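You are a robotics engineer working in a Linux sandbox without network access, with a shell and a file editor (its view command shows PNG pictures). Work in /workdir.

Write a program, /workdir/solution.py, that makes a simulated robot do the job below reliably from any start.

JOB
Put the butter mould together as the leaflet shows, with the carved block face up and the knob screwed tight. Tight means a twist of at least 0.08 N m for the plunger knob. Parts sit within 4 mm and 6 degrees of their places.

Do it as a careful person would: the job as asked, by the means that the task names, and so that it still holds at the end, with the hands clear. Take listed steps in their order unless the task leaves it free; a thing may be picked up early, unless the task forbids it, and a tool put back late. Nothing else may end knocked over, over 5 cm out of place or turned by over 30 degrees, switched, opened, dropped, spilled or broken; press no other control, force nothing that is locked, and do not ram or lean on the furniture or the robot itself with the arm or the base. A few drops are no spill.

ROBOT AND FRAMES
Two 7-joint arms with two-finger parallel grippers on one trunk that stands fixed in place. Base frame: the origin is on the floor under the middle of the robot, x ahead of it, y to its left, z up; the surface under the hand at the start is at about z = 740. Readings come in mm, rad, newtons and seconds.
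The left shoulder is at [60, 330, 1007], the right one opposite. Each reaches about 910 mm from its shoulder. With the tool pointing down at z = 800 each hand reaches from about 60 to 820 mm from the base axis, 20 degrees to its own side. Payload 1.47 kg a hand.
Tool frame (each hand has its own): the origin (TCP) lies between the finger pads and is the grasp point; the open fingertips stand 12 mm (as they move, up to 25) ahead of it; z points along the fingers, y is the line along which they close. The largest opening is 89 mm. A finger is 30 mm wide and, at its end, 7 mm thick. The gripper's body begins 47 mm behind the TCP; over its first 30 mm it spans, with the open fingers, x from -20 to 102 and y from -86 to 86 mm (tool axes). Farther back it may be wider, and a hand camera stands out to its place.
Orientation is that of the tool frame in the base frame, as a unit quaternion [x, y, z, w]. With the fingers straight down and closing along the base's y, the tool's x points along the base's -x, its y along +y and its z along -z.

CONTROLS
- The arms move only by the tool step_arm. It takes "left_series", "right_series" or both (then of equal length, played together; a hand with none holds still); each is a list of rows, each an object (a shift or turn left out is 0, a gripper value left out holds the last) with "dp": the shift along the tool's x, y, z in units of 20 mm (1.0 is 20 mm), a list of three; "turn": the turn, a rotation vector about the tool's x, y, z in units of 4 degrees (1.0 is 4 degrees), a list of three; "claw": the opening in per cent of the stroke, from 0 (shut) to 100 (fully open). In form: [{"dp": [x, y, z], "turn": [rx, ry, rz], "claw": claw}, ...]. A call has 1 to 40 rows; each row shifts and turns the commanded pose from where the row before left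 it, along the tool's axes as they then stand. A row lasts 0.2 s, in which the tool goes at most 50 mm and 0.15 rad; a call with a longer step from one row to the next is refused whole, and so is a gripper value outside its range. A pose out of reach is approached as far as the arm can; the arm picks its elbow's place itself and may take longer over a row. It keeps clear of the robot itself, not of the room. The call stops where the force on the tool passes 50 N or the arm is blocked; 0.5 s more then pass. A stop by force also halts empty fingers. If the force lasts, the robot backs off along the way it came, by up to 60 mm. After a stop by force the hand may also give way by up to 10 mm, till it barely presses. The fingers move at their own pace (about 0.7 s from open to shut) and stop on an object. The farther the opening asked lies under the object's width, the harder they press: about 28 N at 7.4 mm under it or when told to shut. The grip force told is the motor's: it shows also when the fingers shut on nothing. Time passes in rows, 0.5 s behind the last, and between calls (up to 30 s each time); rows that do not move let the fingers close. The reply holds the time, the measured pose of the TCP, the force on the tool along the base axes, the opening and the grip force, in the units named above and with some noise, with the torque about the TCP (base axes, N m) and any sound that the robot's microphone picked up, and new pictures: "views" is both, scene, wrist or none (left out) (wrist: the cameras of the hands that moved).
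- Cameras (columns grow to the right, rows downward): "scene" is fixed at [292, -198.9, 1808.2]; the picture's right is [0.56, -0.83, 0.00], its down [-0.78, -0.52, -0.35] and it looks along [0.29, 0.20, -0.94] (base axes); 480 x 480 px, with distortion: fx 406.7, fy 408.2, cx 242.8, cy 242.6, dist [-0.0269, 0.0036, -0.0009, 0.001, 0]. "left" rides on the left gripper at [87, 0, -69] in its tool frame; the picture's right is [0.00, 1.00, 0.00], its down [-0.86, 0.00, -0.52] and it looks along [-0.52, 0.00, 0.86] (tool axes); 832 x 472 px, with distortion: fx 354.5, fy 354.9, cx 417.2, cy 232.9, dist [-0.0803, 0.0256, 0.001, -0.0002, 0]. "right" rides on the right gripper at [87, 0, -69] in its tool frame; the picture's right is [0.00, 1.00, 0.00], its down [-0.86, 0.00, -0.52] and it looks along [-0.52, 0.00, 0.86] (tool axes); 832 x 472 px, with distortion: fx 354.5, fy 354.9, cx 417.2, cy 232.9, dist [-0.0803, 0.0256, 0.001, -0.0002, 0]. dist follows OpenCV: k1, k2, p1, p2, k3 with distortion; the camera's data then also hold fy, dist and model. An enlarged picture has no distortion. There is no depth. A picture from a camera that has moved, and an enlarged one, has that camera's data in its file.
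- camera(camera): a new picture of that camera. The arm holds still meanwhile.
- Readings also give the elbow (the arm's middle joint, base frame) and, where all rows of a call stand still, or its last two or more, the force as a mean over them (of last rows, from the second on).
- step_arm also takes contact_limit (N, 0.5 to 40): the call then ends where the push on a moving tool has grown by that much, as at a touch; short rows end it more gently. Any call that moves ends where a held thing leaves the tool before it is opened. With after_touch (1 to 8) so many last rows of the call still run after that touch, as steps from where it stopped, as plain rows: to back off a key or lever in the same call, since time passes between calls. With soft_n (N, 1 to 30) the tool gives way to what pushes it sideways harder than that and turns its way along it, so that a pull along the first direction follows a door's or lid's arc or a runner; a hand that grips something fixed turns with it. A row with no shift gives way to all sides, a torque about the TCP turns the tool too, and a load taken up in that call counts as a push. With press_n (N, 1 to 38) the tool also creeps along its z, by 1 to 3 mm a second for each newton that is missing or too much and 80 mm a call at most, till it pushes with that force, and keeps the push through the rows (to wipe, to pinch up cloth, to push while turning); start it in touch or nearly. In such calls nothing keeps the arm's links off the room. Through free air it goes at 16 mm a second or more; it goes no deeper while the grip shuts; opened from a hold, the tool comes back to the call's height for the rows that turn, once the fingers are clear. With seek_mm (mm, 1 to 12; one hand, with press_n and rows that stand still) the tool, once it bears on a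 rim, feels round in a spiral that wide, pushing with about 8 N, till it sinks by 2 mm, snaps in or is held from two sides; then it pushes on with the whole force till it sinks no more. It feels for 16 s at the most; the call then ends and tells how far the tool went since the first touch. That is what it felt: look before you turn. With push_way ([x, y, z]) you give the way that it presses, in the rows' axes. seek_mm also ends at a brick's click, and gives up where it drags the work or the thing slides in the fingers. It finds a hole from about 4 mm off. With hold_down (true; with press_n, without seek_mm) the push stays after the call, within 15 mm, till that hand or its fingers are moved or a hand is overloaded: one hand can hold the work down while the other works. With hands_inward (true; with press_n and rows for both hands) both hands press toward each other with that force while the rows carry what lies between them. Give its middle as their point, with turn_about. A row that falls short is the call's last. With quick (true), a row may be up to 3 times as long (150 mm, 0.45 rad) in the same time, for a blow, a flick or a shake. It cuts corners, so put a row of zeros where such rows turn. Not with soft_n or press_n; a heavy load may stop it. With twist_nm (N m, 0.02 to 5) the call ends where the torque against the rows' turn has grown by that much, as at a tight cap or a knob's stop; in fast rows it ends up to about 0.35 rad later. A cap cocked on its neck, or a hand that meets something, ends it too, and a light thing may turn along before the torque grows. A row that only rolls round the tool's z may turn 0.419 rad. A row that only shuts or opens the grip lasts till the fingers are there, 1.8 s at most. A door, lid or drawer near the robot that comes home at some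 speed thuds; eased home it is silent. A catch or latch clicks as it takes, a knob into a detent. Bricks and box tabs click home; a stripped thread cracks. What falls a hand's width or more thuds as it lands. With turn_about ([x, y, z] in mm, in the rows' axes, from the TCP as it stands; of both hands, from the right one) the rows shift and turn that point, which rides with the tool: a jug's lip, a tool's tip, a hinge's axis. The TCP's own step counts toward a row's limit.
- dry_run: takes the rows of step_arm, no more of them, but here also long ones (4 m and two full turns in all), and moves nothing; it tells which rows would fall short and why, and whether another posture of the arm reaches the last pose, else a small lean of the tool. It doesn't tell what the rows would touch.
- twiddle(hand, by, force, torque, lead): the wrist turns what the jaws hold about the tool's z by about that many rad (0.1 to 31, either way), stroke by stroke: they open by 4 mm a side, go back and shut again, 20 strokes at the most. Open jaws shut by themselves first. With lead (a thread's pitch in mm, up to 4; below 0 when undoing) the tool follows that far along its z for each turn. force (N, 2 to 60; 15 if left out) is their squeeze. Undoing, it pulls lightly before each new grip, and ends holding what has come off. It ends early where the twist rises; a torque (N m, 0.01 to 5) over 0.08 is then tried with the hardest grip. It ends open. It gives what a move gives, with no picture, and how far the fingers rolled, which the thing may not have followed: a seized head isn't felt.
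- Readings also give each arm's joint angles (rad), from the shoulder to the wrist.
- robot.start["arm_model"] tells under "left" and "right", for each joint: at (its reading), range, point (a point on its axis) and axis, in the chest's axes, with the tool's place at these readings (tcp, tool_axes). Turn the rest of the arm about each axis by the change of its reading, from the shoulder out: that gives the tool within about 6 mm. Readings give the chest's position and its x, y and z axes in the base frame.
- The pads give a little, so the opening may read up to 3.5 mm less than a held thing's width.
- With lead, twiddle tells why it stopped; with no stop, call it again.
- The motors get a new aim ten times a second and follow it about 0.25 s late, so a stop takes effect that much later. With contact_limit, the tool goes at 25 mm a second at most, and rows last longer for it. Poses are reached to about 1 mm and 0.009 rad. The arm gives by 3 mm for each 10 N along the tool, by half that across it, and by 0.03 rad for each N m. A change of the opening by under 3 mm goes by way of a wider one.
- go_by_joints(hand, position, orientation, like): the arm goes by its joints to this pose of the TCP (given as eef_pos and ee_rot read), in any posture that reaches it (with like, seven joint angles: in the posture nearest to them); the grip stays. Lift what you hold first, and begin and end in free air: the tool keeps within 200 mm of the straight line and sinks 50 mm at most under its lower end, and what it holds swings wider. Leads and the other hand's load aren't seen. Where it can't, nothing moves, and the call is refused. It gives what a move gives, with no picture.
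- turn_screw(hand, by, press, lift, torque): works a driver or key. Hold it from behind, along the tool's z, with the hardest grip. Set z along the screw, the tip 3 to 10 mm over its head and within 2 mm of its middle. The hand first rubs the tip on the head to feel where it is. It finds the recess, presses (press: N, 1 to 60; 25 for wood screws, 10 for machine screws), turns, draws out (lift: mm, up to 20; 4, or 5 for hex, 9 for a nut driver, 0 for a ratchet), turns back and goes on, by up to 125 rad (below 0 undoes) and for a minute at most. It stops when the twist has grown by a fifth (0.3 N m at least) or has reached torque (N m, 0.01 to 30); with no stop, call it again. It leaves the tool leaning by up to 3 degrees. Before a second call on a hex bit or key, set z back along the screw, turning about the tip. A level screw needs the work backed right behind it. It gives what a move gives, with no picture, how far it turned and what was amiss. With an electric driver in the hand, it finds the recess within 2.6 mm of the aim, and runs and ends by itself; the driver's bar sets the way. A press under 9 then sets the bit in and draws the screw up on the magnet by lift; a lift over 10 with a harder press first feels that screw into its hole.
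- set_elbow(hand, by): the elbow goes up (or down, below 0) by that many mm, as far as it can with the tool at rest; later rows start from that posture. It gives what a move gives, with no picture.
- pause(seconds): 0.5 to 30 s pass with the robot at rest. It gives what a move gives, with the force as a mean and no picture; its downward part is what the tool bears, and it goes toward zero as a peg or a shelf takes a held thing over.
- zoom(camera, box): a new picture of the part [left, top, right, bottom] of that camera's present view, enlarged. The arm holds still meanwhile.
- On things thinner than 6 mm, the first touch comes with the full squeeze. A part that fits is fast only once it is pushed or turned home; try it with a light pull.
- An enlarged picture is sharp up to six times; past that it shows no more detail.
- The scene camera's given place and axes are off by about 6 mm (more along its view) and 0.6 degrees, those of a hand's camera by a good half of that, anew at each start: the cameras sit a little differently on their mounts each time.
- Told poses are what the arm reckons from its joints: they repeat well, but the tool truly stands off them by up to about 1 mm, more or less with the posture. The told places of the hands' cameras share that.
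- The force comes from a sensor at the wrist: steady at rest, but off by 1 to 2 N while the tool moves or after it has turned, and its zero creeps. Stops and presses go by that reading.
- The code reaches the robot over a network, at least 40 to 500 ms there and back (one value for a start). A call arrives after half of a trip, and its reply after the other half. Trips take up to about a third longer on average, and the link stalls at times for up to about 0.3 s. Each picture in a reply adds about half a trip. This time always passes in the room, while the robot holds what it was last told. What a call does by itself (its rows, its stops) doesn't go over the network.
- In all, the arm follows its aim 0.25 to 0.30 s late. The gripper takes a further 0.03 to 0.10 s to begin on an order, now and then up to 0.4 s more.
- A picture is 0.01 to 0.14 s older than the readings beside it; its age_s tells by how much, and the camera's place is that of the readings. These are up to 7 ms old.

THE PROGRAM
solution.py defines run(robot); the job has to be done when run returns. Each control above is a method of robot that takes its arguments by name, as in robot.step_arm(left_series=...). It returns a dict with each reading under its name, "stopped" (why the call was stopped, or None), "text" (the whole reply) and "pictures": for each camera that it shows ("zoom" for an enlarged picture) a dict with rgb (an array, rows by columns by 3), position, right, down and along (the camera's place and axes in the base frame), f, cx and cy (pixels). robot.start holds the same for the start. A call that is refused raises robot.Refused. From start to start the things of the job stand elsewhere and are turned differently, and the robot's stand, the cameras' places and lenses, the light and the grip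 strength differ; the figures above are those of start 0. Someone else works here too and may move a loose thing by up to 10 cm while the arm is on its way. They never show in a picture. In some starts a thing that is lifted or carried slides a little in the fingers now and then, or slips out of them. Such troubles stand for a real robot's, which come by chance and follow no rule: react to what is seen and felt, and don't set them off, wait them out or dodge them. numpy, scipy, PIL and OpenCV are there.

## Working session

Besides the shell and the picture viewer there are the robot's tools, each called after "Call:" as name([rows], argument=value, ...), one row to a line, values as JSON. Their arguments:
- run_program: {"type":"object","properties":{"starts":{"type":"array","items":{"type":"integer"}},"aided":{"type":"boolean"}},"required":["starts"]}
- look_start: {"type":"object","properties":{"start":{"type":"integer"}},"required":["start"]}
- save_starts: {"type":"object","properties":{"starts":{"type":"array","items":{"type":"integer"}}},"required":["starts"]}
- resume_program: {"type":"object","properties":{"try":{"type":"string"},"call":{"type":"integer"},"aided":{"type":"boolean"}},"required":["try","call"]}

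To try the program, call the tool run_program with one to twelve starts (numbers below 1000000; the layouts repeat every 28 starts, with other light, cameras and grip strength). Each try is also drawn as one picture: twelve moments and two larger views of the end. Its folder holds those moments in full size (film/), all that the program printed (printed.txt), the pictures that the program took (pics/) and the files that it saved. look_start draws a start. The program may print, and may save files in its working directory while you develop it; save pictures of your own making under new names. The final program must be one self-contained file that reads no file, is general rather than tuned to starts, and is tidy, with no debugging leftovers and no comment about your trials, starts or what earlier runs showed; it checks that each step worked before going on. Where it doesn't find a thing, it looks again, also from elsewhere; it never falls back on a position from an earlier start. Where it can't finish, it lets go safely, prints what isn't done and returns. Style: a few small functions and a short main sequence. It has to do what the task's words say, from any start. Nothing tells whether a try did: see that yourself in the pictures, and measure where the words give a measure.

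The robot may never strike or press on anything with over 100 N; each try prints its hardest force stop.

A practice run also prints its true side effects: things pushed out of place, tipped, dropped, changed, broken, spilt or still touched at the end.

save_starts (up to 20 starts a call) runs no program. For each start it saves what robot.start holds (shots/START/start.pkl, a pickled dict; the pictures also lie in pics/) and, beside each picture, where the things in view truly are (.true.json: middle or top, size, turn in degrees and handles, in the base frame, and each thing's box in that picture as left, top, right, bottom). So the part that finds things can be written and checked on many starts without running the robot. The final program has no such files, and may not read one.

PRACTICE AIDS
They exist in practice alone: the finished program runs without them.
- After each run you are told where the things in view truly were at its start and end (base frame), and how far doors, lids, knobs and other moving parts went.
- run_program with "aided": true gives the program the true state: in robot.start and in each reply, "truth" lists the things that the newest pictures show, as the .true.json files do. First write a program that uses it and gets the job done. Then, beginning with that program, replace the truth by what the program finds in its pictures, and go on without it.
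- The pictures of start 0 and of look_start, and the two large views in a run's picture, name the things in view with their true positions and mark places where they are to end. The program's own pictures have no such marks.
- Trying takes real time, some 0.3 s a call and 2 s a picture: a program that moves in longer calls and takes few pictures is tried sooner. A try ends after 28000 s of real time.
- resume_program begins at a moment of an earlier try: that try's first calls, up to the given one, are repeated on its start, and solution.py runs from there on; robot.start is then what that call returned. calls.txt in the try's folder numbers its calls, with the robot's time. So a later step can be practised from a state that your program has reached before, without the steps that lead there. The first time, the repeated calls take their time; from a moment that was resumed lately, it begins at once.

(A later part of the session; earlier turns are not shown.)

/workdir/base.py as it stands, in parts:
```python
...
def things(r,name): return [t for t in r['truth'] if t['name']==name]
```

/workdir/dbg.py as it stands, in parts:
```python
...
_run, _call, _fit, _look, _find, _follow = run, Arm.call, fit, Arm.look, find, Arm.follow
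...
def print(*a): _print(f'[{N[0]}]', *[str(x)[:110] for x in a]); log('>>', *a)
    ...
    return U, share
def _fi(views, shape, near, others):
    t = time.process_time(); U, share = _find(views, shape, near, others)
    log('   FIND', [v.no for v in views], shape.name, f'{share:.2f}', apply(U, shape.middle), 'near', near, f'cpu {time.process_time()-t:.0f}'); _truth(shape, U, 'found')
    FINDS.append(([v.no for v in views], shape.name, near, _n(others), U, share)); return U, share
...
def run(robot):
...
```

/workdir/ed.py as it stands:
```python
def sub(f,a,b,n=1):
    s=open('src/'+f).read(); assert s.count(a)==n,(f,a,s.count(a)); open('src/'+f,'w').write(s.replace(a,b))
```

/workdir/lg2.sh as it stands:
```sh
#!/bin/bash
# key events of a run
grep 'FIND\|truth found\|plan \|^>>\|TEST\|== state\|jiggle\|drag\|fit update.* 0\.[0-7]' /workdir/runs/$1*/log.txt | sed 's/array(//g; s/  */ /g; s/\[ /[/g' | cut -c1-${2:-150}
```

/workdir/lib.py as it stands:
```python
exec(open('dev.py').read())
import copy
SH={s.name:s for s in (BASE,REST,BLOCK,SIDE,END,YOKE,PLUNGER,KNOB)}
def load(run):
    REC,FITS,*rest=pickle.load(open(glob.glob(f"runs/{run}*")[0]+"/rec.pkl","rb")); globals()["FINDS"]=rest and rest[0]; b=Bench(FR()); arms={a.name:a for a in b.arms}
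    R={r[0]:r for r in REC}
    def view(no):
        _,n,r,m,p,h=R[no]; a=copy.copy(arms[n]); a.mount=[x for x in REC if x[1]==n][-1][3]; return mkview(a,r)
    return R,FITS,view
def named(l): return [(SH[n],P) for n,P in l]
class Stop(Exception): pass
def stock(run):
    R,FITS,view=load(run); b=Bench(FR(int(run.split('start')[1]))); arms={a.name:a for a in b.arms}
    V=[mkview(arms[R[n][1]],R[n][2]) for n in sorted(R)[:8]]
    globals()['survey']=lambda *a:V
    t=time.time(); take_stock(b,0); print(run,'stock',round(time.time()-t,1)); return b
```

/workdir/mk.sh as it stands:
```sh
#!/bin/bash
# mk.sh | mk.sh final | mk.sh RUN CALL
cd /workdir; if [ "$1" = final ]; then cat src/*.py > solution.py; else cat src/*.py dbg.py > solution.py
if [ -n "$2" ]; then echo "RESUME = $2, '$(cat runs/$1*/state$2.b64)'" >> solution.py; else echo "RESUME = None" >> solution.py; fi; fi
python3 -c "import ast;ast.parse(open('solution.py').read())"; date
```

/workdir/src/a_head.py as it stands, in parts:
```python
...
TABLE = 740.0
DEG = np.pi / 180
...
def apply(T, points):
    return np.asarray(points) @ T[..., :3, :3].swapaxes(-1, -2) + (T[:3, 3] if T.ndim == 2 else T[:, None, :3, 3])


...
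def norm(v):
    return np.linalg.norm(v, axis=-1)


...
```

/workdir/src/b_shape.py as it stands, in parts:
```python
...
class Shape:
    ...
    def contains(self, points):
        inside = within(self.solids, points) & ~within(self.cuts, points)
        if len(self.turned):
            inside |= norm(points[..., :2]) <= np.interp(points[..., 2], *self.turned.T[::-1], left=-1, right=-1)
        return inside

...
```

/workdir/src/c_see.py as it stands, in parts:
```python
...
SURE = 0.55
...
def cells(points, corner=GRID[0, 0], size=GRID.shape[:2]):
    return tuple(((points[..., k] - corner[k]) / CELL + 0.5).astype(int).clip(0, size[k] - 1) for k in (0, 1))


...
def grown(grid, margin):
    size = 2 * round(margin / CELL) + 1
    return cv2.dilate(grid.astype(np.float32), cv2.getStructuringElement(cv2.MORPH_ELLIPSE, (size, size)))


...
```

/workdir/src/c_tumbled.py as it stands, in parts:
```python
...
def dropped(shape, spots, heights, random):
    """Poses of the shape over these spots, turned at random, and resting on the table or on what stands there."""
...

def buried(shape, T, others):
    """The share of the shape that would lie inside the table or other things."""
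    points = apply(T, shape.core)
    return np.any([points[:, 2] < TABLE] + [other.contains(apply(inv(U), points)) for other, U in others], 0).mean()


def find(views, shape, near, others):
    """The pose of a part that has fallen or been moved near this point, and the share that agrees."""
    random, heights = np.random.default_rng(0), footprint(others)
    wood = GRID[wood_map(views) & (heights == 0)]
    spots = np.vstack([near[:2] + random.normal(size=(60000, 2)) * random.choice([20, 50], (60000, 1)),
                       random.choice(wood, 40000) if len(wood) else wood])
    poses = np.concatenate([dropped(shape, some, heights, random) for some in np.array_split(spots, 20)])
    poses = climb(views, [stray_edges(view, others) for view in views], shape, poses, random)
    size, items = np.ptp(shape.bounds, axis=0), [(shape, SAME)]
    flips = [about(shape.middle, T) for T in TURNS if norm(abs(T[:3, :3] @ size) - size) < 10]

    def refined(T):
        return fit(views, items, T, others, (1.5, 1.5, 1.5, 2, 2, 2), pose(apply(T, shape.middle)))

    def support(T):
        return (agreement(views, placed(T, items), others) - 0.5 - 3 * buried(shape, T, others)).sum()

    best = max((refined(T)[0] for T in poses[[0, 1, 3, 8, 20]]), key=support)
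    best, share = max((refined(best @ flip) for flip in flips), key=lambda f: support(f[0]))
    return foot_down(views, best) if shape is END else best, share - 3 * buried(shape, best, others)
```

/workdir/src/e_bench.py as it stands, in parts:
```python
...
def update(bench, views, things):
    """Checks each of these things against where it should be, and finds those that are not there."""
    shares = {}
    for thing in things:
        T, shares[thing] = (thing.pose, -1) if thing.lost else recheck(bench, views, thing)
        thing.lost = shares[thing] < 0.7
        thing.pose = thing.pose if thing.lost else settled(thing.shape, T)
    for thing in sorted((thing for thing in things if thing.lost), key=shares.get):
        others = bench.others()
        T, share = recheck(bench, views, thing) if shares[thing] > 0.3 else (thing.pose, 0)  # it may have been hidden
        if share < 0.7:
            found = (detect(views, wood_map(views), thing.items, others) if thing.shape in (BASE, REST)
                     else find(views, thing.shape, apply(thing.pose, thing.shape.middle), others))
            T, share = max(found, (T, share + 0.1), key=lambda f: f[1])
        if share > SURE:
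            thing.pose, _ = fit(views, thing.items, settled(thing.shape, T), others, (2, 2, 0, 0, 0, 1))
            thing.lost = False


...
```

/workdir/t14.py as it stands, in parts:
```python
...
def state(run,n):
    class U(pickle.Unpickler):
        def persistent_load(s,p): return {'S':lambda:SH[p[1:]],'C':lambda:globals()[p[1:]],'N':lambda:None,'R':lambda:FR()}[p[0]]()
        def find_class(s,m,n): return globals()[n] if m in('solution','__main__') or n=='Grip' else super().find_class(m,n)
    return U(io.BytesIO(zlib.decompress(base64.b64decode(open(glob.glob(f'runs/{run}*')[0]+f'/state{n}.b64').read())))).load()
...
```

```bash
cd /workdir && cat > /tmp/e7.py <<'EOF'
exec(open('ed.py').read())
sub('c_tumbled.py','''def buried(shape, T, others):
    """The share of the shape that would lie inside the table or other things."""
    points = apply(T, shape.core)
    return np.any([points[:, 2] < TABLE] + [other.contains(apply(inv(U), points)) for other, U in others], 0).mean()


def find(views, shape, near, others):''','''def buried(shape, T, others, clutter):
    """The share of the shape that would lie inside the table or other things."""
    points = apply(T, shape.core)
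    return np.any([points[:, 2] < TABLE, clutter[cells(points)],
                   *(other.contains(apply(inv(U), points)) for other, U in others)], 0).mean()


def find(views, shape, near, others, clutter):''')
sub('c_tumbled.py','buried(shape, T, others)).sum()','buried(shape, T, others, clutter)).sum()')
sub('c_tumbled.py','buried(shape, best, others)','buried(shape, best, others, clutter)')
sub('c_tumbled.py','''    poses = np.concatenate([dropped(''','''    spots = spots[grown(clutter, 10)[cells(spots)] == 0]
    poses = np.concatenate([dropped(''')
sub('e_bench.py','thing.shape.middle), others))','thing.shape.middle), others, bench.clutter))')
s=open('dbg.py').read().replace('def _fi(views, shape, near, others):','def _fi(views, shape, near, others, *a):').replace('_find(views, shape, near, others)','_find(views, shape, near, others, *a)'); open('dbg.py','w').write(s)
EOF
python3 /tmp/e7.py; cat > t18.py <<'EOF'
# regression of find() on recorded cases:  t18.py RUN[:i,j] ...
exec(open('lib.py').read()); __name__='x'; exec(open('t14.py').read())
def cases(run):
    R,FITS,view=load(run); d=glob.glob(f'runs/{run}*')[0]
    n=sorted(int(f.split('state')[-1][:-4]) for f in glob.glob(d+'/state*.b64'))[0]; clutter=state(run,n).clutter
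    for nos,name,near,others,U,share in FINDS:
        c=apply(U,SH[name].middle); ts=[t for no in nos for t in R[no][2].get('truth',[]) if name in t['name']]
        K=np.array([apply(P,SH[name].middle) for m,P in others if m==name]).reshape(-1,3)
        ts=[t for t in ts if not len(K) or norm(K-t['centre']).min()>12]
        yield nos,[view(k) for k in nos],SH[name],near,named(others),clutter,c,share,min(ts,key=lambda t:norm(near-t['centre'])) if ts else None
if not os.environ.get('LIB'):
  for a in sys.argv[1:]:
    run,*sel=a.split(':')
    for i,(nos,V,sh,near,others,clutter,c,share,t) in enumerate(cases(run)):
        if sel and str(i) not in sel[0].split(','): continue
        t0=time.time(); U,s=find(V,sh,near,others,clutter); ref=t['centre'] if t else c
        print(run[:3],i,nos[0],len(nos),sh.name,f'old {share:.2f}/{norm(c-ref):.0f} new {s:.2f}/{norm(apply(U,sh.middle)-ref):.0f}',t and f"tilt {t.get('tilt')} {np.arccos(U[2,2].clip(-1,1))/DEG:.0f}",f'{time.time()-t0:.0f}s',flush=True)
EOF
(timeout 550 python3 t18.py 028_start10:0,1,2,3,4,5,6,7,8,9 027_start10 026_start10 > /tmp/a.out & timeout 550 python3 t18.py 023_start13 024_start18 024_start22 025_start28 025_start46 > /tmp/b.out; wait); cat /tmp/a.out /tmp/b.out
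```

```text
028 0 354 4 yoke old 0.81/1 new 0.81/1 tilt 90 90 5s
028 1 422 4 plunger old -0.29/133 new 0.89/2 tilt 104 105 6s
028 2 437 8 plunger old 0.55/368 new 0.91/2 tilt 104 103 9s
028 3 456 4 plunger old 0.87/2 new 0.87/2 tilt 104 105 5s
028 4 488 4 plunger old 0.85/1 new 0.85/3 tilt 124 123 5s
028 5 514 4 plunger old 0.84/2 new 0.84/2 tilt 124 124 4s
028 6 542 4 plunger old 0.88/2 new 0.88/2 tilt 124 124 5s
028 7 572 4 plunger old 0.84/2 new 0.85/2 tilt 124 124 5s
028 8 602 4 plunger old 0.55/150 new 0.88/2 tilt 124 124 5s
028 9 630 4 plunger old 0.61/179 new 0.88/2 tilt 124 124 5s
027 0 95 4 end piece old 0.94/1 new 0.94/1 tilt 91 90 5s
027 1 117 4 end piece old 0.93/2 new 0.94/2 tilt 90 88 5s
027 2 272 4 yoke old 0.96/2 new 0.96/2 tilt 90 90 4s
027 3 339 4 yoke old 0.86/1 new 0.86/1 tilt 90 90 3s
026 0 55 4 block old 0.98/1 new 0.98/1 tilt 0 0 5s
026 1 91 4 side old 0.93/1 new 0.93/1 tilt 0 0 6s
026 2 91 4 block old 0.92/4 new 0.12/19 tilt 0 112 3s
026 3 171 4 knob old 0.70/4 new 0.70/4 tilt 0 13 5s
026 4 171 4 end piece old 0.81/1 new 0.81/1 tilt 51 51 3s
026 5 205 4 end piece old 0.89/1 new 0.89/1 tilt 90 89 3s
026 6 205 4 side old 0.94/1 new 0.94/1 tilt 0 0 4s
026 7 305 4 end piece old 0.93/1 new 0.93/1 tilt 54 55 5s
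026 8 305 4 block old 0.64/15 new -2.65/50 tilt 0 65 3s
026 9 352 4 end piece old 0.82/1 new 0.82/1 tilt 90 90 3s
023 0 43 4 block old 0.95/1 new 0.95/1 tilt 0 0 5s
023 1 75 4 side old 0.87/0 new 0.87/0 tilt 90 87 7s
023 2 156 4 end piece old 0.82/1 new 0.82/1 tilt 90 89 6s
023 3 175 4 end piece old 0.86/1 new 0.86/1 tilt 90 90 5s
023 4 241 4 yoke old 0.96/0 new 0.96/0 tilt 0 1 4s
023 5 341 4 plunger old 0.88/1 new 0.88/1 tilt 0 0 5s
023 6 374 4 knob old 0.85/1 new 0.86/1 tilt 0 1 7s
024 0 41 4 block old 0.97/2 new 0.97/2 tilt 0 1 4s
024 1 57 4 block old 0.98/3 new 0.98/3 tilt 0 1 4s
024 2 73 4 block old 0.97/2 new 0.96/2 tilt 0 1 4s
024 3 89 4 block old 0.98/2 new 0.76/2 tilt 0 1 4s
024 4 105 4 block old 0.98/3 new 0.44/3 tilt 0 179 4s
024 5 194 4 side old 0.97/1 new 0.97/1 tilt 0 0 5s
024 6 288 4 yoke old 0.95/1 new 0.95/1 tilt 90 90 4s
025 0 35 4 block old 0.97/0 new 0.97/0 None 4s
025 0 41 4 block old 0.97/0 new 0.81/1 None 3s
025 1 56 4 block old 0.96/0 new 0.54/0 None 3s
025 2 73 4 block old 0.97/0 new -0.17/1 None 3s
025 3 134 4 side old 0.95/0 new 0.95/0 None 4s
```

```bash
cd /workdir && cat > /tmp/e8.py <<'EOF'
exec(open('ed.py').read())
s=open('src/c_tumbled.py').read()
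a=s.index('def buried('); b=s.index('def find(')
s=s[:a]+'''def doubt(shape, T, others, clutter):
    """What speaks against a pose: that it lies inside the table or other things, or by the leaflet's drawings."""
    points = apply(T, shape.core)
    buried = np.any([points[:, 2] < TABLE] + [other.contains(apply(inv(U), points)) for other, U in others], 0)
    return 3 * buried.mean() + 0.3 * clutter[cells(points)].mean()


'''+s[b:]
s=s.replace('3 * buried(shape,','doubt(shape,')
open('src/c_tumbled.py','w').write(s)
sub('e_bench.py','''        if share > SURE:
            thing.pose, _''','''        if share > SURE + 0.1:
            thing.pose, _''')
EOF
python3 /tmp/e8.py; (timeout 550 python3 t18.py 028_start10:1,2,8,9,10,11,12 > /tmp/a.out & timeout 550 python3 t18.py 024_start18 025_start46 > /tmp/b.out; wait); cat /tmp/a.out /tmp/b.out; sed -n 413,419p runs/028*/calls.txt;  ls runs/028*/ | head -40
```

```text
028 1 422 4 plunger old -0.29/133 new 0.89/2 tilt 104 105 6s
028 2 437 8 plunger old 0.55/368 new 0.91/2 tilt 104 103 7s
028 8 602 4 plunger old 0.55/150 new 0.88/2 tilt 124 124 4s
028 9 630 4 plunger old 0.61/179 new 0.88/2 tilt 124 124 4s
028 10 638 4 plunger old 0.67/262 new 0.90/2 tilt 124 124 3s
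028 11 647 4 plunger old 0.61/160 new 0.34/155 tilt 0 153 4s
028 12 655 4 plunger old 0.58/164 new 0.32/161 tilt 0 158 4s
024 0 41 4 block old 0.97/2 new 0.97/2 tilt 0 1 5s
024 1 57 4 block old 0.98/3 new 0.98/3 tilt 0 1 4s
024 2 73 4 block old 0.97/2 new 0.97/2 tilt 0 1 4s
024 3 89 4 block old 0.98/2 new 0.95/2 tilt 0 1 4s
024 4 105 4 block old 0.98/3 new 0.92/3 tilt 0 1 3s
024 5 194 4 side old 0.97/1 new 0.97/1 tilt 0 0 5s
024 6 288 4 yoke old 0.95/1 new 0.95/1 tilt 90 90 3s
025 0 41 4 block old 0.97/0 new 0.81/1 None 4s
025 1 56 4 block old 0.96/0 new 0.88/0 None 4s
025 2 73 4 block old 0.97/0 new 0.85/1 None 4s
025 3 134 4 side old 0.95/0 new 0.95/0 None 5s
413 851.6 s step_arm
414 851.8 s camera
415 853.1 s step_arm
416 857.2 s step_arm
417 859.0 s step_arm
418 860.0 s step_arm
419 863.1 s step_arm
calls.txt
film
film.png
log.txt
pics
printed.txt
rec.pkl
solution.py
state345.b64
state360.b64
state373.b64
state387.b64
state406.b64
state417.b64
state452.b64
state468.b64
state481.b64
state485.b64
state494.b64
state507.b64
state511.b64
state520.b64
state533.b64
state538.b64
state548.b64
state561.b64
state567.b64
state578.b64
state591.b64
state597.b64
state627.b64
state636.b64
state644.b64
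state653.b64
state661.b64
state669.b64
state677.b64
state685.b64
state693.b64
```

```bash
cd /workdir && ./mk.sh 028 481 && echo "RESUME += (1,); DROPS.update({'knob':[(-2,0,0)]})" >> solution.py
```

```text
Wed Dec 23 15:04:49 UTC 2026
```

Call:
resume_program(try="028_start10", call=481, aided=true)

```text
start 10: the program ran to its end; ended at 2009 s after 361 calls; force stops 0; side effects: none; picture: runs/029_start10/film.png
truly, at the start (base frame, mm): mould base middle [516.0, 125.0, 755.0], turned -179.0 degrees; carved block middle [388.0, -124.0, 748.0], turned 163.0 degrees; long side middle [555.0, 338.0, 776.0], turned 85.0 degrees; end piece middle [455.0, 347.0, 778.0], turned -95.0 degrees; mould yoke middle [700.0, -208.0, 769.0], turned 134.0 degrees; long side middle [605.0, 334.0, 776.0], turned 85.0 degrees; end piece middle [505.0, 343.0, 778.0], turned -95.0 degrees; mould yoke middle [612.0, -369.0, 769.0], turned 69.0 degrees; butter plunger middle [605.0, -67.0, 779.0], turned 88.0 degrees; plunger knob middle [784.0, -190.0, 759.0], turned 177.0 degrees; drying rest middle [530.0, 341.0, 752.0], turned -95.0 degrees
truly, at the end (base frame, mm): mould base middle [441.0, 80.0, 755.0], turned 166.0 degrees; long side middle [432.0, 48.0, 792.0], turned -14.0 degrees; end piece middle [385.0, 93.0, 802.0], turned 76.0 degrees; mould yoke middle [514.0, 62.0, 822.0], turned 76.0 degrees; long side middle [448.0, 112.0, 792.0], turned 166.0 degrees; end piece middle [495.0, 67.0, 802.0], turned 76.0 degrees; mould yoke middle [367.0, 98.0, 822.0], turned -104.0 degrees; butter plunger middle [439.0, 80.0, 821.0], turned -13.0 degrees; plunger knob middle [439.0, 80.0, 869.0], turned -49.0 degrees
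[560] the knob slipped out
[703] no hand can take the end piece
[730] no hand can take the block
[781] the left arm fell short of its aim
real 1826 cpu 166
```

```bash
cd /workdir && ./lg2.sh 029 200 | grep -v 'shift_part/drag/\(look\|trav\)' | sed -n 1,120p
```

```text
== state 481 recover () cpu 1
 FIND [484, 486, 488, 490] plunger 0.84 [642.93 226.68 764.21] near [660. 210. 789.2] cpu 6
 truth found plunger off [0.07 -2.68 1.79] tilt 124 mine 122.6 yaw -87.0 mine 92.9
 fit update 484 plunger 0.77 [0.74 0.05 1.16] [-0.24 -0. 0.15]
== state 490 fit_part plunger cpu 10
 plan plunger [643.08 228.07 766.75] up [0.84 0. -0.54] -> ('left', 12.2, 'lean', 56, 44, [750. , 510. , 758.13]), 'up', [0. , -0.97, -0.24])) cpu 2
== state 504 fit_part plunger cpu 13
 plan plunger [750. 510. 758.13] up [0. -0.97 -0.24] -> ('left', 24, 'lean', 39, 65, [720. , 480. , 779.5]), 'up', [0., 0., 1.])) cpu 0
== state 518 fit_part plunger cpu 14
== state 536 fit_part knob cpu 16
 plan knob [784.31 -189.97 759.5 ] up [0. 0. 1.] -> ('right', 42, 'lean', 7, 7, [750. , -240. , 759.5]), 'up', [0., 0., 1.])) cpu 1
== state 551 fit_part knob cpu 18
 TEST DROP
>> the knob slipped out
== state 560 recover () cpu 18
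 FIND [564, 566, 568, 570] knob 0.84 [467.21 65.86 821.27] near [460.18 62.07 904.62] cpu 8
 truth found knob off [-0.21 -0.86 0.73] tilt 13 mine 12.7 yaw -154.0 mine -132.7
 fit update 564 knob 0.85 [-0. 0. 0.] [0. -0. 0.01]
== state 570 fit_part knob cpu 30
 plan knob [467.22 65.86 821.27] up [0.21 -0.06 0.98] -> None cpu 1
573 1208s/626 l shift_part/drag/feel 11 [471.5 63.5 869.3] F [-0.3 -0.1 0.7] M [0.02 -0.05 0. ] w 0.0 21.9 stopped in row 9 (left hand): TOUCH 
574 1214s/635 l shift_part/drag/wipe 27 [449.6 -64.1 820.1] F [-0.2 0.5 -0.1] M [-0.07 -0.02 -0.01] w 0.0 22.5 
575 1216s/636 l shift_part/drag/go 3 [449.7 -63.7 860.2] F [-0.3 0.1 -0.3] M [-0.03 -0.05 0. ] w 0.0 21.5 
 FIND [579, 581, 583, 585] knob 0.82 [467.43 65.37 821.67] near [444.64 -62.17 821.27] cpu 7
 truth found knob off [-0.43 -0.37 0.33] tilt 12 mine 11.9 yaw -148.0 mine 117.6
== state 594 fit_part knob cpu 45
 plan knob [467.4 65.47 821.19] up [0.03 0.2 0.98] -> None cpu 1
597 1275s/718 l shift_part/drag/feel 11 [472. 63.3 868.2] F [-0.4 -0.1 -0.3] M [0.01 -0.07 0. ] w 0.0 22.0 stopped in row 10 (left hand): TOUCH 
598 1281s/728 l shift_part/drag/wipe 27 [450.7 -64.7 827.4] F [-0.6 0. -0.2] M [0. -0.09 0.01] w 0.0 22.6 
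599 1282s/730 l shift_part/drag/go 3 [449.7 -64.8 867.2] F [-0.1 -0.1 -0.1] M [0.01 -0.01 0. ] w 0.0 21.7 
 FIND [603, 605, 607, 609] knob 0.81 [468.12 67.37 819.31] near [444.83 -62.56 821.19] cpu 7
 truth found knob off [-0.12 -0.37 -0.31] tilt 17 mine 16.2 yaw -150.0 mine -142.3
 fit update 603 knob 0.81 [0.01 -0.01 -0. ] [-0.01 -0. -0.05]
== state 618 fit_part knob cpu 61
 plan knob [468.02 68.16 818.67] up [0.28 0.02 0.96] -> None cpu 1
621 1343s/813 l shift_part/drag/feel 10 [471.9 65.9 865.9] F [-0.4 0. 0.4] M [0.02 -0.02 0. ] w 0.0 21.4 stopped in row 9 (left hand): TOUCH 
622 1349s/822 l shift_part/drag/wipe 27 [406.2 -45.7 817.2] F [0.3 0.3 -0.4] M [-0.04 0.04 -0.01] w 0.0 22.3 
623 1351s/824 l shift_part/drag/go 3 [405.9 -45.7 857.5] F [0.2 0. -0.3] M [0. 0.02 -0.01] w 0.0 21.4 
 FIND [627, 629, 631, 633] knob 0.80 [467.56 63.66 819.53] near [403.02 -44.42 818.67] cpu 7
 truth found knob off [0.44 0.34 -0.53] tilt 14 mine 13.2 yaw -152.0 mine 177.9
 fit update 627 knob 0.79 [-0. 0. 0.] [0. 0. 0.01]
== state 642 fit_part side cpu 75
 plan yoke [366.09 94.55 822. ] up [0. 0. 1.] -> ('right', 16, 'lean', 1, 1, [270., 150., 769.]), 'up', [0., 0., 1.])) cpu 1
== state 665 fit_part side cpu 81
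 plan plunger [439.63 80.61 821.72] up [0. 0. 1.] -> ('left', 24, 'lean', 5, 5, [420. , -90. , 779.5]), 'up', [0., 0., 1.])) cpu 0
 FIND [680, 682, 684, 686] knob 0.63 [456.36 84.04 802.48] near [467.94 64.47 818.53] cpu 7
 truth found knob off [-11.36 -196.04 -30.48] tilt 0 mine 58.4 yaw -163.0 mine 166.9
 FIND [688, 690, 692, 694, 697, 699, 701, 703] knob 0.52 [517.44 56.69 785.88] near [467.94 64.47 818.53] cpu 10
 truth found knob off [-72.44 -168.69 -13.88] tilt 0 mine 97.6 yaw -163.0 mine -9.4
== state 703 fit_part block cpu 103
 plan end piece [385.46 91.11 801.45] up [-0. -0. 1.] -> None cpu 2
>> no hand can take the end piece
== state 703 recover () cpu 106
 FIND [706, 708, 710, 712] knob 0.62 [448.69 75.26 811.48] near [467.94 64.47 818.53] cpu 8
 truth found knob off [-3.69 -187.26 -39.48] tilt 0 mine 74.8 yaw -163.0 mine -50.4
 FIND [714, 716, 718, 721, 724, 726, 728, 730] knob -2.12 [511.44 62.18 763.52] near [467.94 64.47 818.53] cpu 10
 truth found knob off [-66.44 -174.18 8.48] tilt 0 mine 172.7 yaw -163.0 mine -89.7
== state 730 fit_part block cpu 128
 plan block [440.44 79.81 771.83] up [0. -0. 1.] -> None cpu 1
>> no hand can take the block
== state 730 recover () cpu 130
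 FIND [733, 735, 737, 739] knob 0.90 [444.98 -112.18 773.09] near [467.94 64.47 818.53] cpu 7
 truth found knob off [0.02 0.18 -1.09] tilt 0 mine 3.2 yaw -163.0 mine 135.4
 fit update 733 knob 0.90 [0.17 -0.12 -0.01] [0. 0. 0.03]
== state 739 fit_part yoke cpu 140
== state 756 fit_part plunger cpu 142
772 1725s/1393 l insert/jiggle/wipe 30 [441.2 79.8 851. ] F [-3.6 0.3 2.9] M [0.08 -0.03 -0.04] w 23.5 22.1 
== state 776 fit_part knob cpu 143
 plan knob [444.94 -111.98 773.09] up [0.06 0. 1. ] -> ('left', 42, 'lean', 1, 4, [420. , -120. , 759.5]), 'up', [0., 0., 1.])) cpu 1
>> the left arm fell short of its aim
== state 781 recover () cpu 145
 FIND [785, 787, 789, 791] knob 0.80 [470. 62.33 828.08] near [444.94 -111.98 773.09] cpu 7
 truth found knob off [0. -0.33 0.92] tilt 18 mine 17.5 yaw -153.0 mine -113.9
 fit update 785 knob 0.80 [-0.03 -0.01 0. ] [0. 0.02 0.06]
== state 791 fit_part knob cpu 155
 plan knob [470. 62.35 828.08] up [0. 0.3 0.95] -> ('left', 42, 'lean', 6, 12, [390. , -60. , 759.5]), 'up', [0., 0., 1.])) cpu 0
== state 815 fit_part knob cpu 160
```

View /workdir/runs/029_start10/film.png

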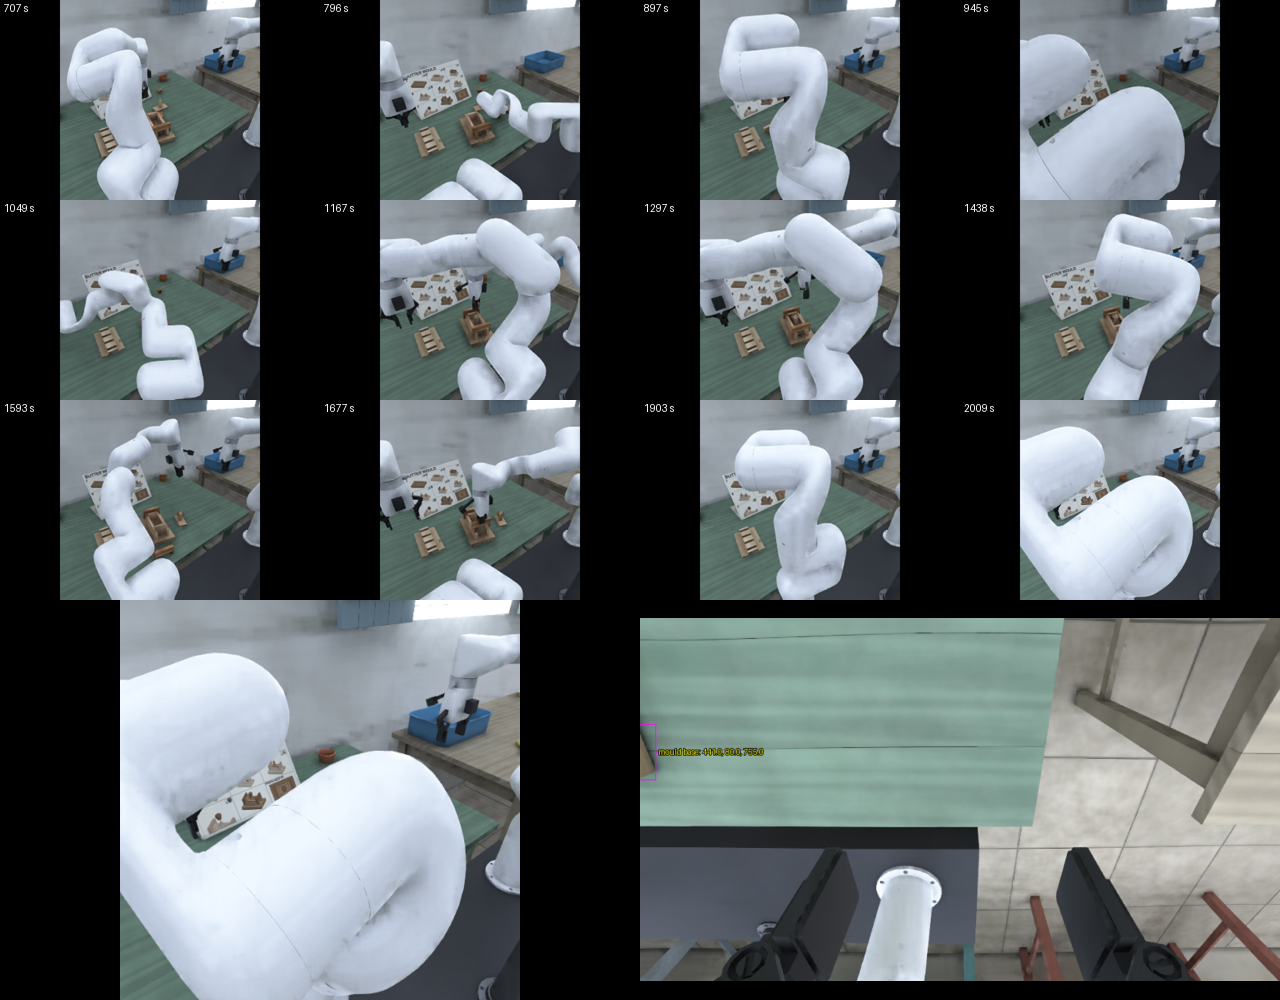

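```bash
cd /workdir && grep -n 'fit refit \(627\|635\|680\|706\|657\|659\) ' runs/029*/log.txt | sed 's/  */ /g' | cut -c1-120 | awk 'NR<=70'; echo; grep -h -B5 'fell short' runs/02[1-9]*/log.txt | grep -v '^==\|fit \|truth\|^--' | sed 's/  */ /g; s/F \[.*\] w/w/' | cut -c1-150
```

```text
293: fit refit 627 base 0.71 [ 0.86 -0.7 0.49] [ 0.68 -0.29 -0.03]
294: fit refit 627 base 0.82 [ 1. -1.12 0.76] [ 1.97 -0.4 -0.14]
295: fit refit 627 knob -0.76 [ 0.37 -0.21 -0.08] [0.03 0.04 0.01]
296: fit refit 627 knob -0.75 [ 2.24 1.09 -0.52] [0.16 0.02 0.03]
297: fit refit 627 side 0.88 [-0.17 -0.3 -0.97] [ 0.19 0.02 -0.05]
298: fit refit 627 side 0.90 [-0.56 0.77 -1.67] [ 1.28 0.35 -0.02]
299: fit refit 627 side 0.62 [ 0.44 0.74 -0.25] [-0.21 0.09 -0. ]
300: fit refit 627 side 0.83 [ 1.15 0.54 -3.96] [-0.52 -0.71 0.11]
301: fit refit 627 yoke 0.84 [ 0.55 -0.3 -0.83] [0.17 0.2 0.13]
302: fit refit 627 yoke 0.93 [-0.41 -0.01 -1.9 ] [0.38 1.75 0.16]
303: fit refit 627 yoke 0.78 [ 0.11 -0.36 -1.12] [ 0.05 -0.07 0.44]
304: fit refit 627 yoke 0.93 [ 0.76 -0.72 -2.82] [-0.54 -1.8 0.25]
305: fit refit 627 plunger 0.71 [-0.22 -1.29 -0.87] [ 0.4 -0.33 0.03]
306: fit refit 627 plunger 0.79 [-0.49 0.67 -2.21] [2.83 0.22 0.62]
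364: fit refit 659 base 0.92 [ 0.19 0.82 -1.46] [ 0.15 -0.06 0.03]
365: fit refit 659 base 0.93 [ 0.09 0.78 -2.04] [0.03 0.07 0.03]
366: fit refit 659 rest 0.96 [-0.42 0.35 0.14] [ 0.08 -0.15 0.04]
367: fit refit 659 rest 0.96 [-0.42 0.36 0.15] [ 0.1 -0.18 0.04]
368: fit refit 659 knob 0.84 [-0.53 -0.72 -0.08] [ 0.12 -0.02 0. ]
369: fit refit 659 knob 0.85 [-0.95 -0.79 -0.28] [0.36 0.65 0.12]
370: fit refit 659 side 0.94 [-0.5 -0.89 -0.16] [ 0.05 0.14 -0.04]
371: fit refit 659 side 0.94 [-0.73 -1.9 -0.11] [-0.92 0.3 -0.02]
372: fit refit 659 end piece 0.92 [-0.06 -0.27 -0.13] [ 0.07 -0.16 0.05]
373: fit refit 659 end piece 0.93 [ 2.16 0.32 -0.39] [ 0.65 -2.15 0.04]
374: fit refit 659 yoke 0.94 [ 0.47 0.63 -0.19] [ 0.16 0.07 -0.01]
375: fit refit 659 yoke 0.94 [ 0.52 1.29 -0.32] [ 0.8 0.07 -0.03]
376: fit refit 659 yoke 0.95 [-0.63 0.17 -0.37] [-0.16 -0. 0.21]
377: fit refit 659 yoke 0.95 [-0.7 -0. -0.51] [-0.33 0.05 0.29]
378: fit refit 659 plunger 0.89 [-0.14 -0.41 -0.23] [ 0.24 -0.01 0.08]
379: fit refit 659 plunger 0.88 [-0.49 0.23 -0.63] [0.99 0.38 0.31]
380: fit refit 659 side 0.93 [-0.07 0.06 -1.7 ] [ 0.11 -0.15 -0.05]
381: fit refit 659 side 0.93 [-0.28 0.99 -2.48] [0.89 0.28 0.04]
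409: fit refit 680 base 0.79 [ 0. -0.18 -0.4 ] [-0.72 -0.37 -0.09]
410: fit refit 680 base 0.94 [-0.68 -1.07 -4.59] [-2.51 -0.01 0.11]
411: fit refit 680 rest 0.96 [-0.18 -0.42 -0.16] [ 0.02 -0.01 -0.05]
412: fit refit 680 rest 0.96 [-0.29 -0.46 -0.26] [ 0.03 -0.02 -0.04]
413: fit refit 680 knob 0.46 [-0.63 0.16 0.07] [-0.03 -0.1 -0.02]
414: fit refit 680 knob 0.53 [-1.82 5.85 -3.51] [-0.14 0.03 -0.01]
415: fit refit 680 side 0.93 [ 0.54 -2.54 -0.67] [0.8 0.17 0.06]
416: fit refit 680 side 0.93 [ 0.62 -1.32 -0.72] [2.1 0.19 0.12]
417: fit refit 680 end piece 0.90 [ 0.93 0.27 -0.8 ] [-0.07 0.21 -0.07]
418: fit refit 680 end piece 0.94 [ 2.78 0.57 -1.47] [ 0.05 -0.02 -0.29]
419: fit refit 680 end piece 0.83 [ 0.76 0.86 -0.68] [-0.25 0.18 -0.02]
420: fit refit 680 end piece 0.92 [ 2.41 0.15 -1.24] [-0.92 0.16 0.09]
421: fit refit 680 yoke 0.93 [-0.05 0.69 -0.51] [ 0.35 -0.02 -0.14]
422: fit refit 680 yoke 0.95 [ 0.05 1.48 -0.83] [ 1.07 -0.22 -0.22]
423: fit refit 680 yoke 0.87 [-1.5 -0.46 -0.37] [ 0.06 -0.14 -0.11]
424: fit refit 680 yoke 0.91 [-3.38 -0.68 -0.56] [-0.16 0.03 -0.1 ]
425: fit refit 680 plunger 0.86 [-0.67 1.74 -0.99] [ 0.01 -0.02 0.08]
426: fit refit 680 plunger 0.86 [-0.64 1.99 -2.05] [ 0.18 -0.38 0.12]
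427: fit refit 680 block 0.88 [ 0.26 -0.64 -1.02] [ 0. 0.05 -0.09]
428: fit refit 680 block 0.93 [ 0.97 -0.47 -2.49] [ 0.68 -0.43 0.26]
429: fit refit 680 side 0.92 [-0.21 0.97 -1.02] [-0.23 -0.07 0.19]
430: fit refit 680 side 0.94 [-0.29 1.14 -1.41] [ 0.03 -0.02 0.27]
431: fit refit 680 knob 0.48 [ 0.01 -0.81 0.45] [0.11 0.03 0.01]
432: fit refit 680 knob 0.53 [-1.96 -5.12 -2.17] [ 0.49 -0.33 -0.02]
455: fit refit 706 base 0.93 [-0.17 -0.82 -0.84] [ 0.22 -0.05 0.01]
456: fit refit 706 base 0.93 [-0.17 -0.87 -0.99] [ 0.19 -0.06 0.02]
457: fit refit 706 rest 0.95 [-0.05 0.25 -0.36] [-0.07 0.17 -0.01]
458: fit refit 706 rest 0.96 [-0.26 0.18 -0.63] [-0.09 0.35 -0. ]
459: fit refit 706 end piece 0.94 [ 0.49 0.29 -0.12] [-0.05 0.11 -0.07]
460: fit refit 706 end piece 0.93 [ 0.38 1.9 -0.23] [ 1.36 0.32 -0.1 ]
461: fit refit 706 yoke 0.94 [-0.65 -0.03 -0.04] [ 0.17 -0.17 0.08]
462: fit refit 706 yoke 0.94 [-0.67 0.52 0.34] [ 1.13 -0.22 0.01]
463: fit refit 706 plunger 0.85 [-0.03 0.05 -0.4 ] [ 0.09 -0.04 0.06]
464: fit refit 706 plunger 0.85 [ 0.01 0.11 -0.67] [ 0.12 -0.13 0.08]
465: fit refit 706 block 0.95 [0.15 0.64 0.32] [-0.01 -0.04 0.09]
466: fit refit 706 block 0.93 [0.19 0.69 0.65] [ 2.07 -0.04 0.26]
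467: fit refit 706 side 0.91 [ 0.06 1.27 -0.97] [-0.31 -0.09 -0.05]
468: fit refit 706 side 0.91 [ 0.25 1.27 -1.25] [-0.35 -0.25 -0.06]

687 1313s/1575 r carry/travel/go 2 [444.7 -89.1 813.7] w 12.9 23.3 
688 1316s/1578 r carry/travel 12 [424.3 63.4 915.5] w 12.9 23.1 
689 1318s/1580 r carry/travel/go 4 [426.6 66.6 872.8] w 12.9 23.7 
690 1319s/1581 r carry/travel/go 1 [425.6 66.4 868.7] w 13.3 23.9 
691 1320s/1582 r carry/travel/go 1 [425.2 66. 866.4] w 13.3 24.1 
>> the right arm fell short of its aim
713 1362s/1621 r carry/travel/go 1 [ 446.3 -390.2 812.3] w 12.9 24.2 
714 1369s/1627 r carry/travel 31 [425.4 63.2 913.1] w 12.9 24.5 
715 1370s/1630 r carry/travel/go 4 [429.6 66.2 875. ] w 12.9 24.4 
716 1371s/1631 r carry/travel/go 1 [427.7 66.2 868.7] w 13.3 25.2 
717 1372s/1632 r carry/travel/go 1 [426.1 65.6 865.8] w 13.3 24.7 
>> the right arm fell short of its aim
739 1412s/1670 r carry/travel/go 2 [ 446. -420. 812.6] w 12.9 23.5 
740 1420s/1678 r carry/travel 33 [425.1 63.4 914.9] w 12.9 23.7 
741 1421s/1679 r carry/travel/go 4 [429.3 67.5 875.7] w 12.9 23.8 
742 1422s/1681 r carry/travel/go 1 [427.6 66.6 869. ] w 12.9 24.7 
743 1423s/1682 r carry/travel/go 1 [426.5 65.9 865.9] w 13.3 23.6 
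>> the right arm fell short of its aim
796 1518s/1794 r carry/travel/go 2 [442. -60.5 813.7] w 12.9 23.3 
797 1521s/1798 r carry/travel 10 [425.2 63.2 916.3] w 12.9 23.5 
798 1522s/1801 r carry/travel/go 4 [428.7 65.9 875.9] w 12.9 23.9 
799 1523s/1802 r carry/travel/go 1 [427. 65.8 869.5] w 13.3 23.8 
800 1524s/1804 r carry/travel/go 1 [426.8 65.1 866.3] w 13.3 23.8 
>> the right arm fell short of its aim
822 1564s/1854 r carry/travel/go 1 [ 417.1 -416.4 811.7] w 12.9 24.6 
823 1571s/1865 r carry/travel 33 [426. 63. 916.] w 12.9 24.5 
824 1573s/1868 r carry/travel/go 4 [430.6 66.7 876.4] w 12.9 24.8 
825 1574s/1869 r carry/travel/go 1 [428.5 66.1 869.7] w 13.3 25.3 
826 1574s/1871 r carry/travel/go 1 [427.5 65.7 865.4] w 13.3 25.9 
>> the right arm fell short of its aim
879 1670s/2047 r carry/travel/go 2 [450.3 -60.4 812.6] w 13.3 23.6 
880 1672s/2053 r carry/travel 10 [426.3 63.1 915.7] w 12.9 23.8 
881 1674s/2056 r carry/travel/go 4 [431. 66.8 877.6] w 12.9 24.7 
882 1675s/2059 r carry/travel/go 1 [428.4 66. 869.2] w 13.3 24.4 
883 1676s/2060 r carry/travel/go 1 [428. 65.6 865.7] w 13.3 24.4 
>> the right arm fell short of its aim
905 1716s/2131 r carry/travel/go 1 [ 448.3 -390.3 812.6] w 12.9 23.0 
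906 1722s/2143 r carry/travel 31 [426.8 61.6 914.7] w 12.9 23.2 
907 1724s/2146 r carry/travel/go 4 [430.8 65.2 876.7] w 12.9 24.9 
908 1725s/2149 r carry/travel/go 1 [428.9 65.3 869.3] w 12.9 24.7 
909 1726s/2151 r carry/travel/go 1 [428.2 65. 865.5] w 13.3 23.6 
>> the right arm fell short of its aim
208 428s/520 l pick/travel/make_room/park/go 8 [ 399.9 430.2 1030.6] w 21.1 0.0 
209 432s/523 r pick/travel 23 [354.1 9.3 913.7] w 27.9 0.0 
210 433s/524 r pick/travel/go 4 [353. 9.3 913.1] w 27.9 0.0 
211 434s/525 r pick/travel/go 4 [353.1 10.8 911.9] w 27.9 0.0 
212 434s/525 r pick/travel/go 4 [351.4 11.9 911. ] w 27.9 0.1 
>> the right arm fell short of its aim
534 1110s/1322 l shift_part/pick/travel/go 5 [647.6 140.2 890.8] w 64.3 0.1 
535 1116s/1328 l shift_part/pick/travel 26 [645.3 240.6 889.9] w 40.5 0.1 
536 1117s/1330 l shift_part/pick/travel/go 5 [648.5 244.9 834.1] w 42.5 5.4 
537 1118s/1332 l shift_part/pick/travel/go 1 [647.4 244.6 833.9] w 43.2 7.7 
538 1120s/1334 l shift_part/pick/travel/go 1 [647.6 244.3 833.7] w 43.2 10.2 
>> the left arm fell short of its aim
622 1307s/1605 r recover/look_again/survey/travel 16 [ 615.8 -74.9 1050.2] w 10.5 0.0 
624 1310s/1610 r recover/look_again/survey/travel 10 [ 503.3 114.8 1069.9] w 10.5 0.0 
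625 1311s/1611 r recover/look_again/survey/travel/go 1 [ 503.3 114.7 1069.5] w 10.5 0.0 
626 1312s/1612 r recover/look_again/survey/travel/go 1 [ 502.3 115.3 1069.6] w 10.5 0.1 
627 1313s/1613 r recover/look_again/survey/travel/go 1 [ 501.5 115.9 1069.6] w 10.5 0.1 
>> the right arm fell short of its aim
777 1732s/1408 l shift_part/pick/travel/go 1 [441.8 81. 906.8] w 31.6 0.1 
778 1735s/1411 l shift_part/pick/travel 7 [ 448.1 -113.9 906.8] w 57.5 0.1 
779 1736s/1412 l shift_part/pick/travel/go 6 [ 448.4 -112.9 906.3] w 57.5 0.2 
780 1738s/1413 l shift_part/pick/travel/go 3 [ 448.1 -113.5 866.7] w 57.5 0.0 
781 1739s/1414 l shift_part/pick/travel/go 2 [ 447.8 -114.4 848.2] w 57.5 0.1 
>> the left arm fell short of its aim
```

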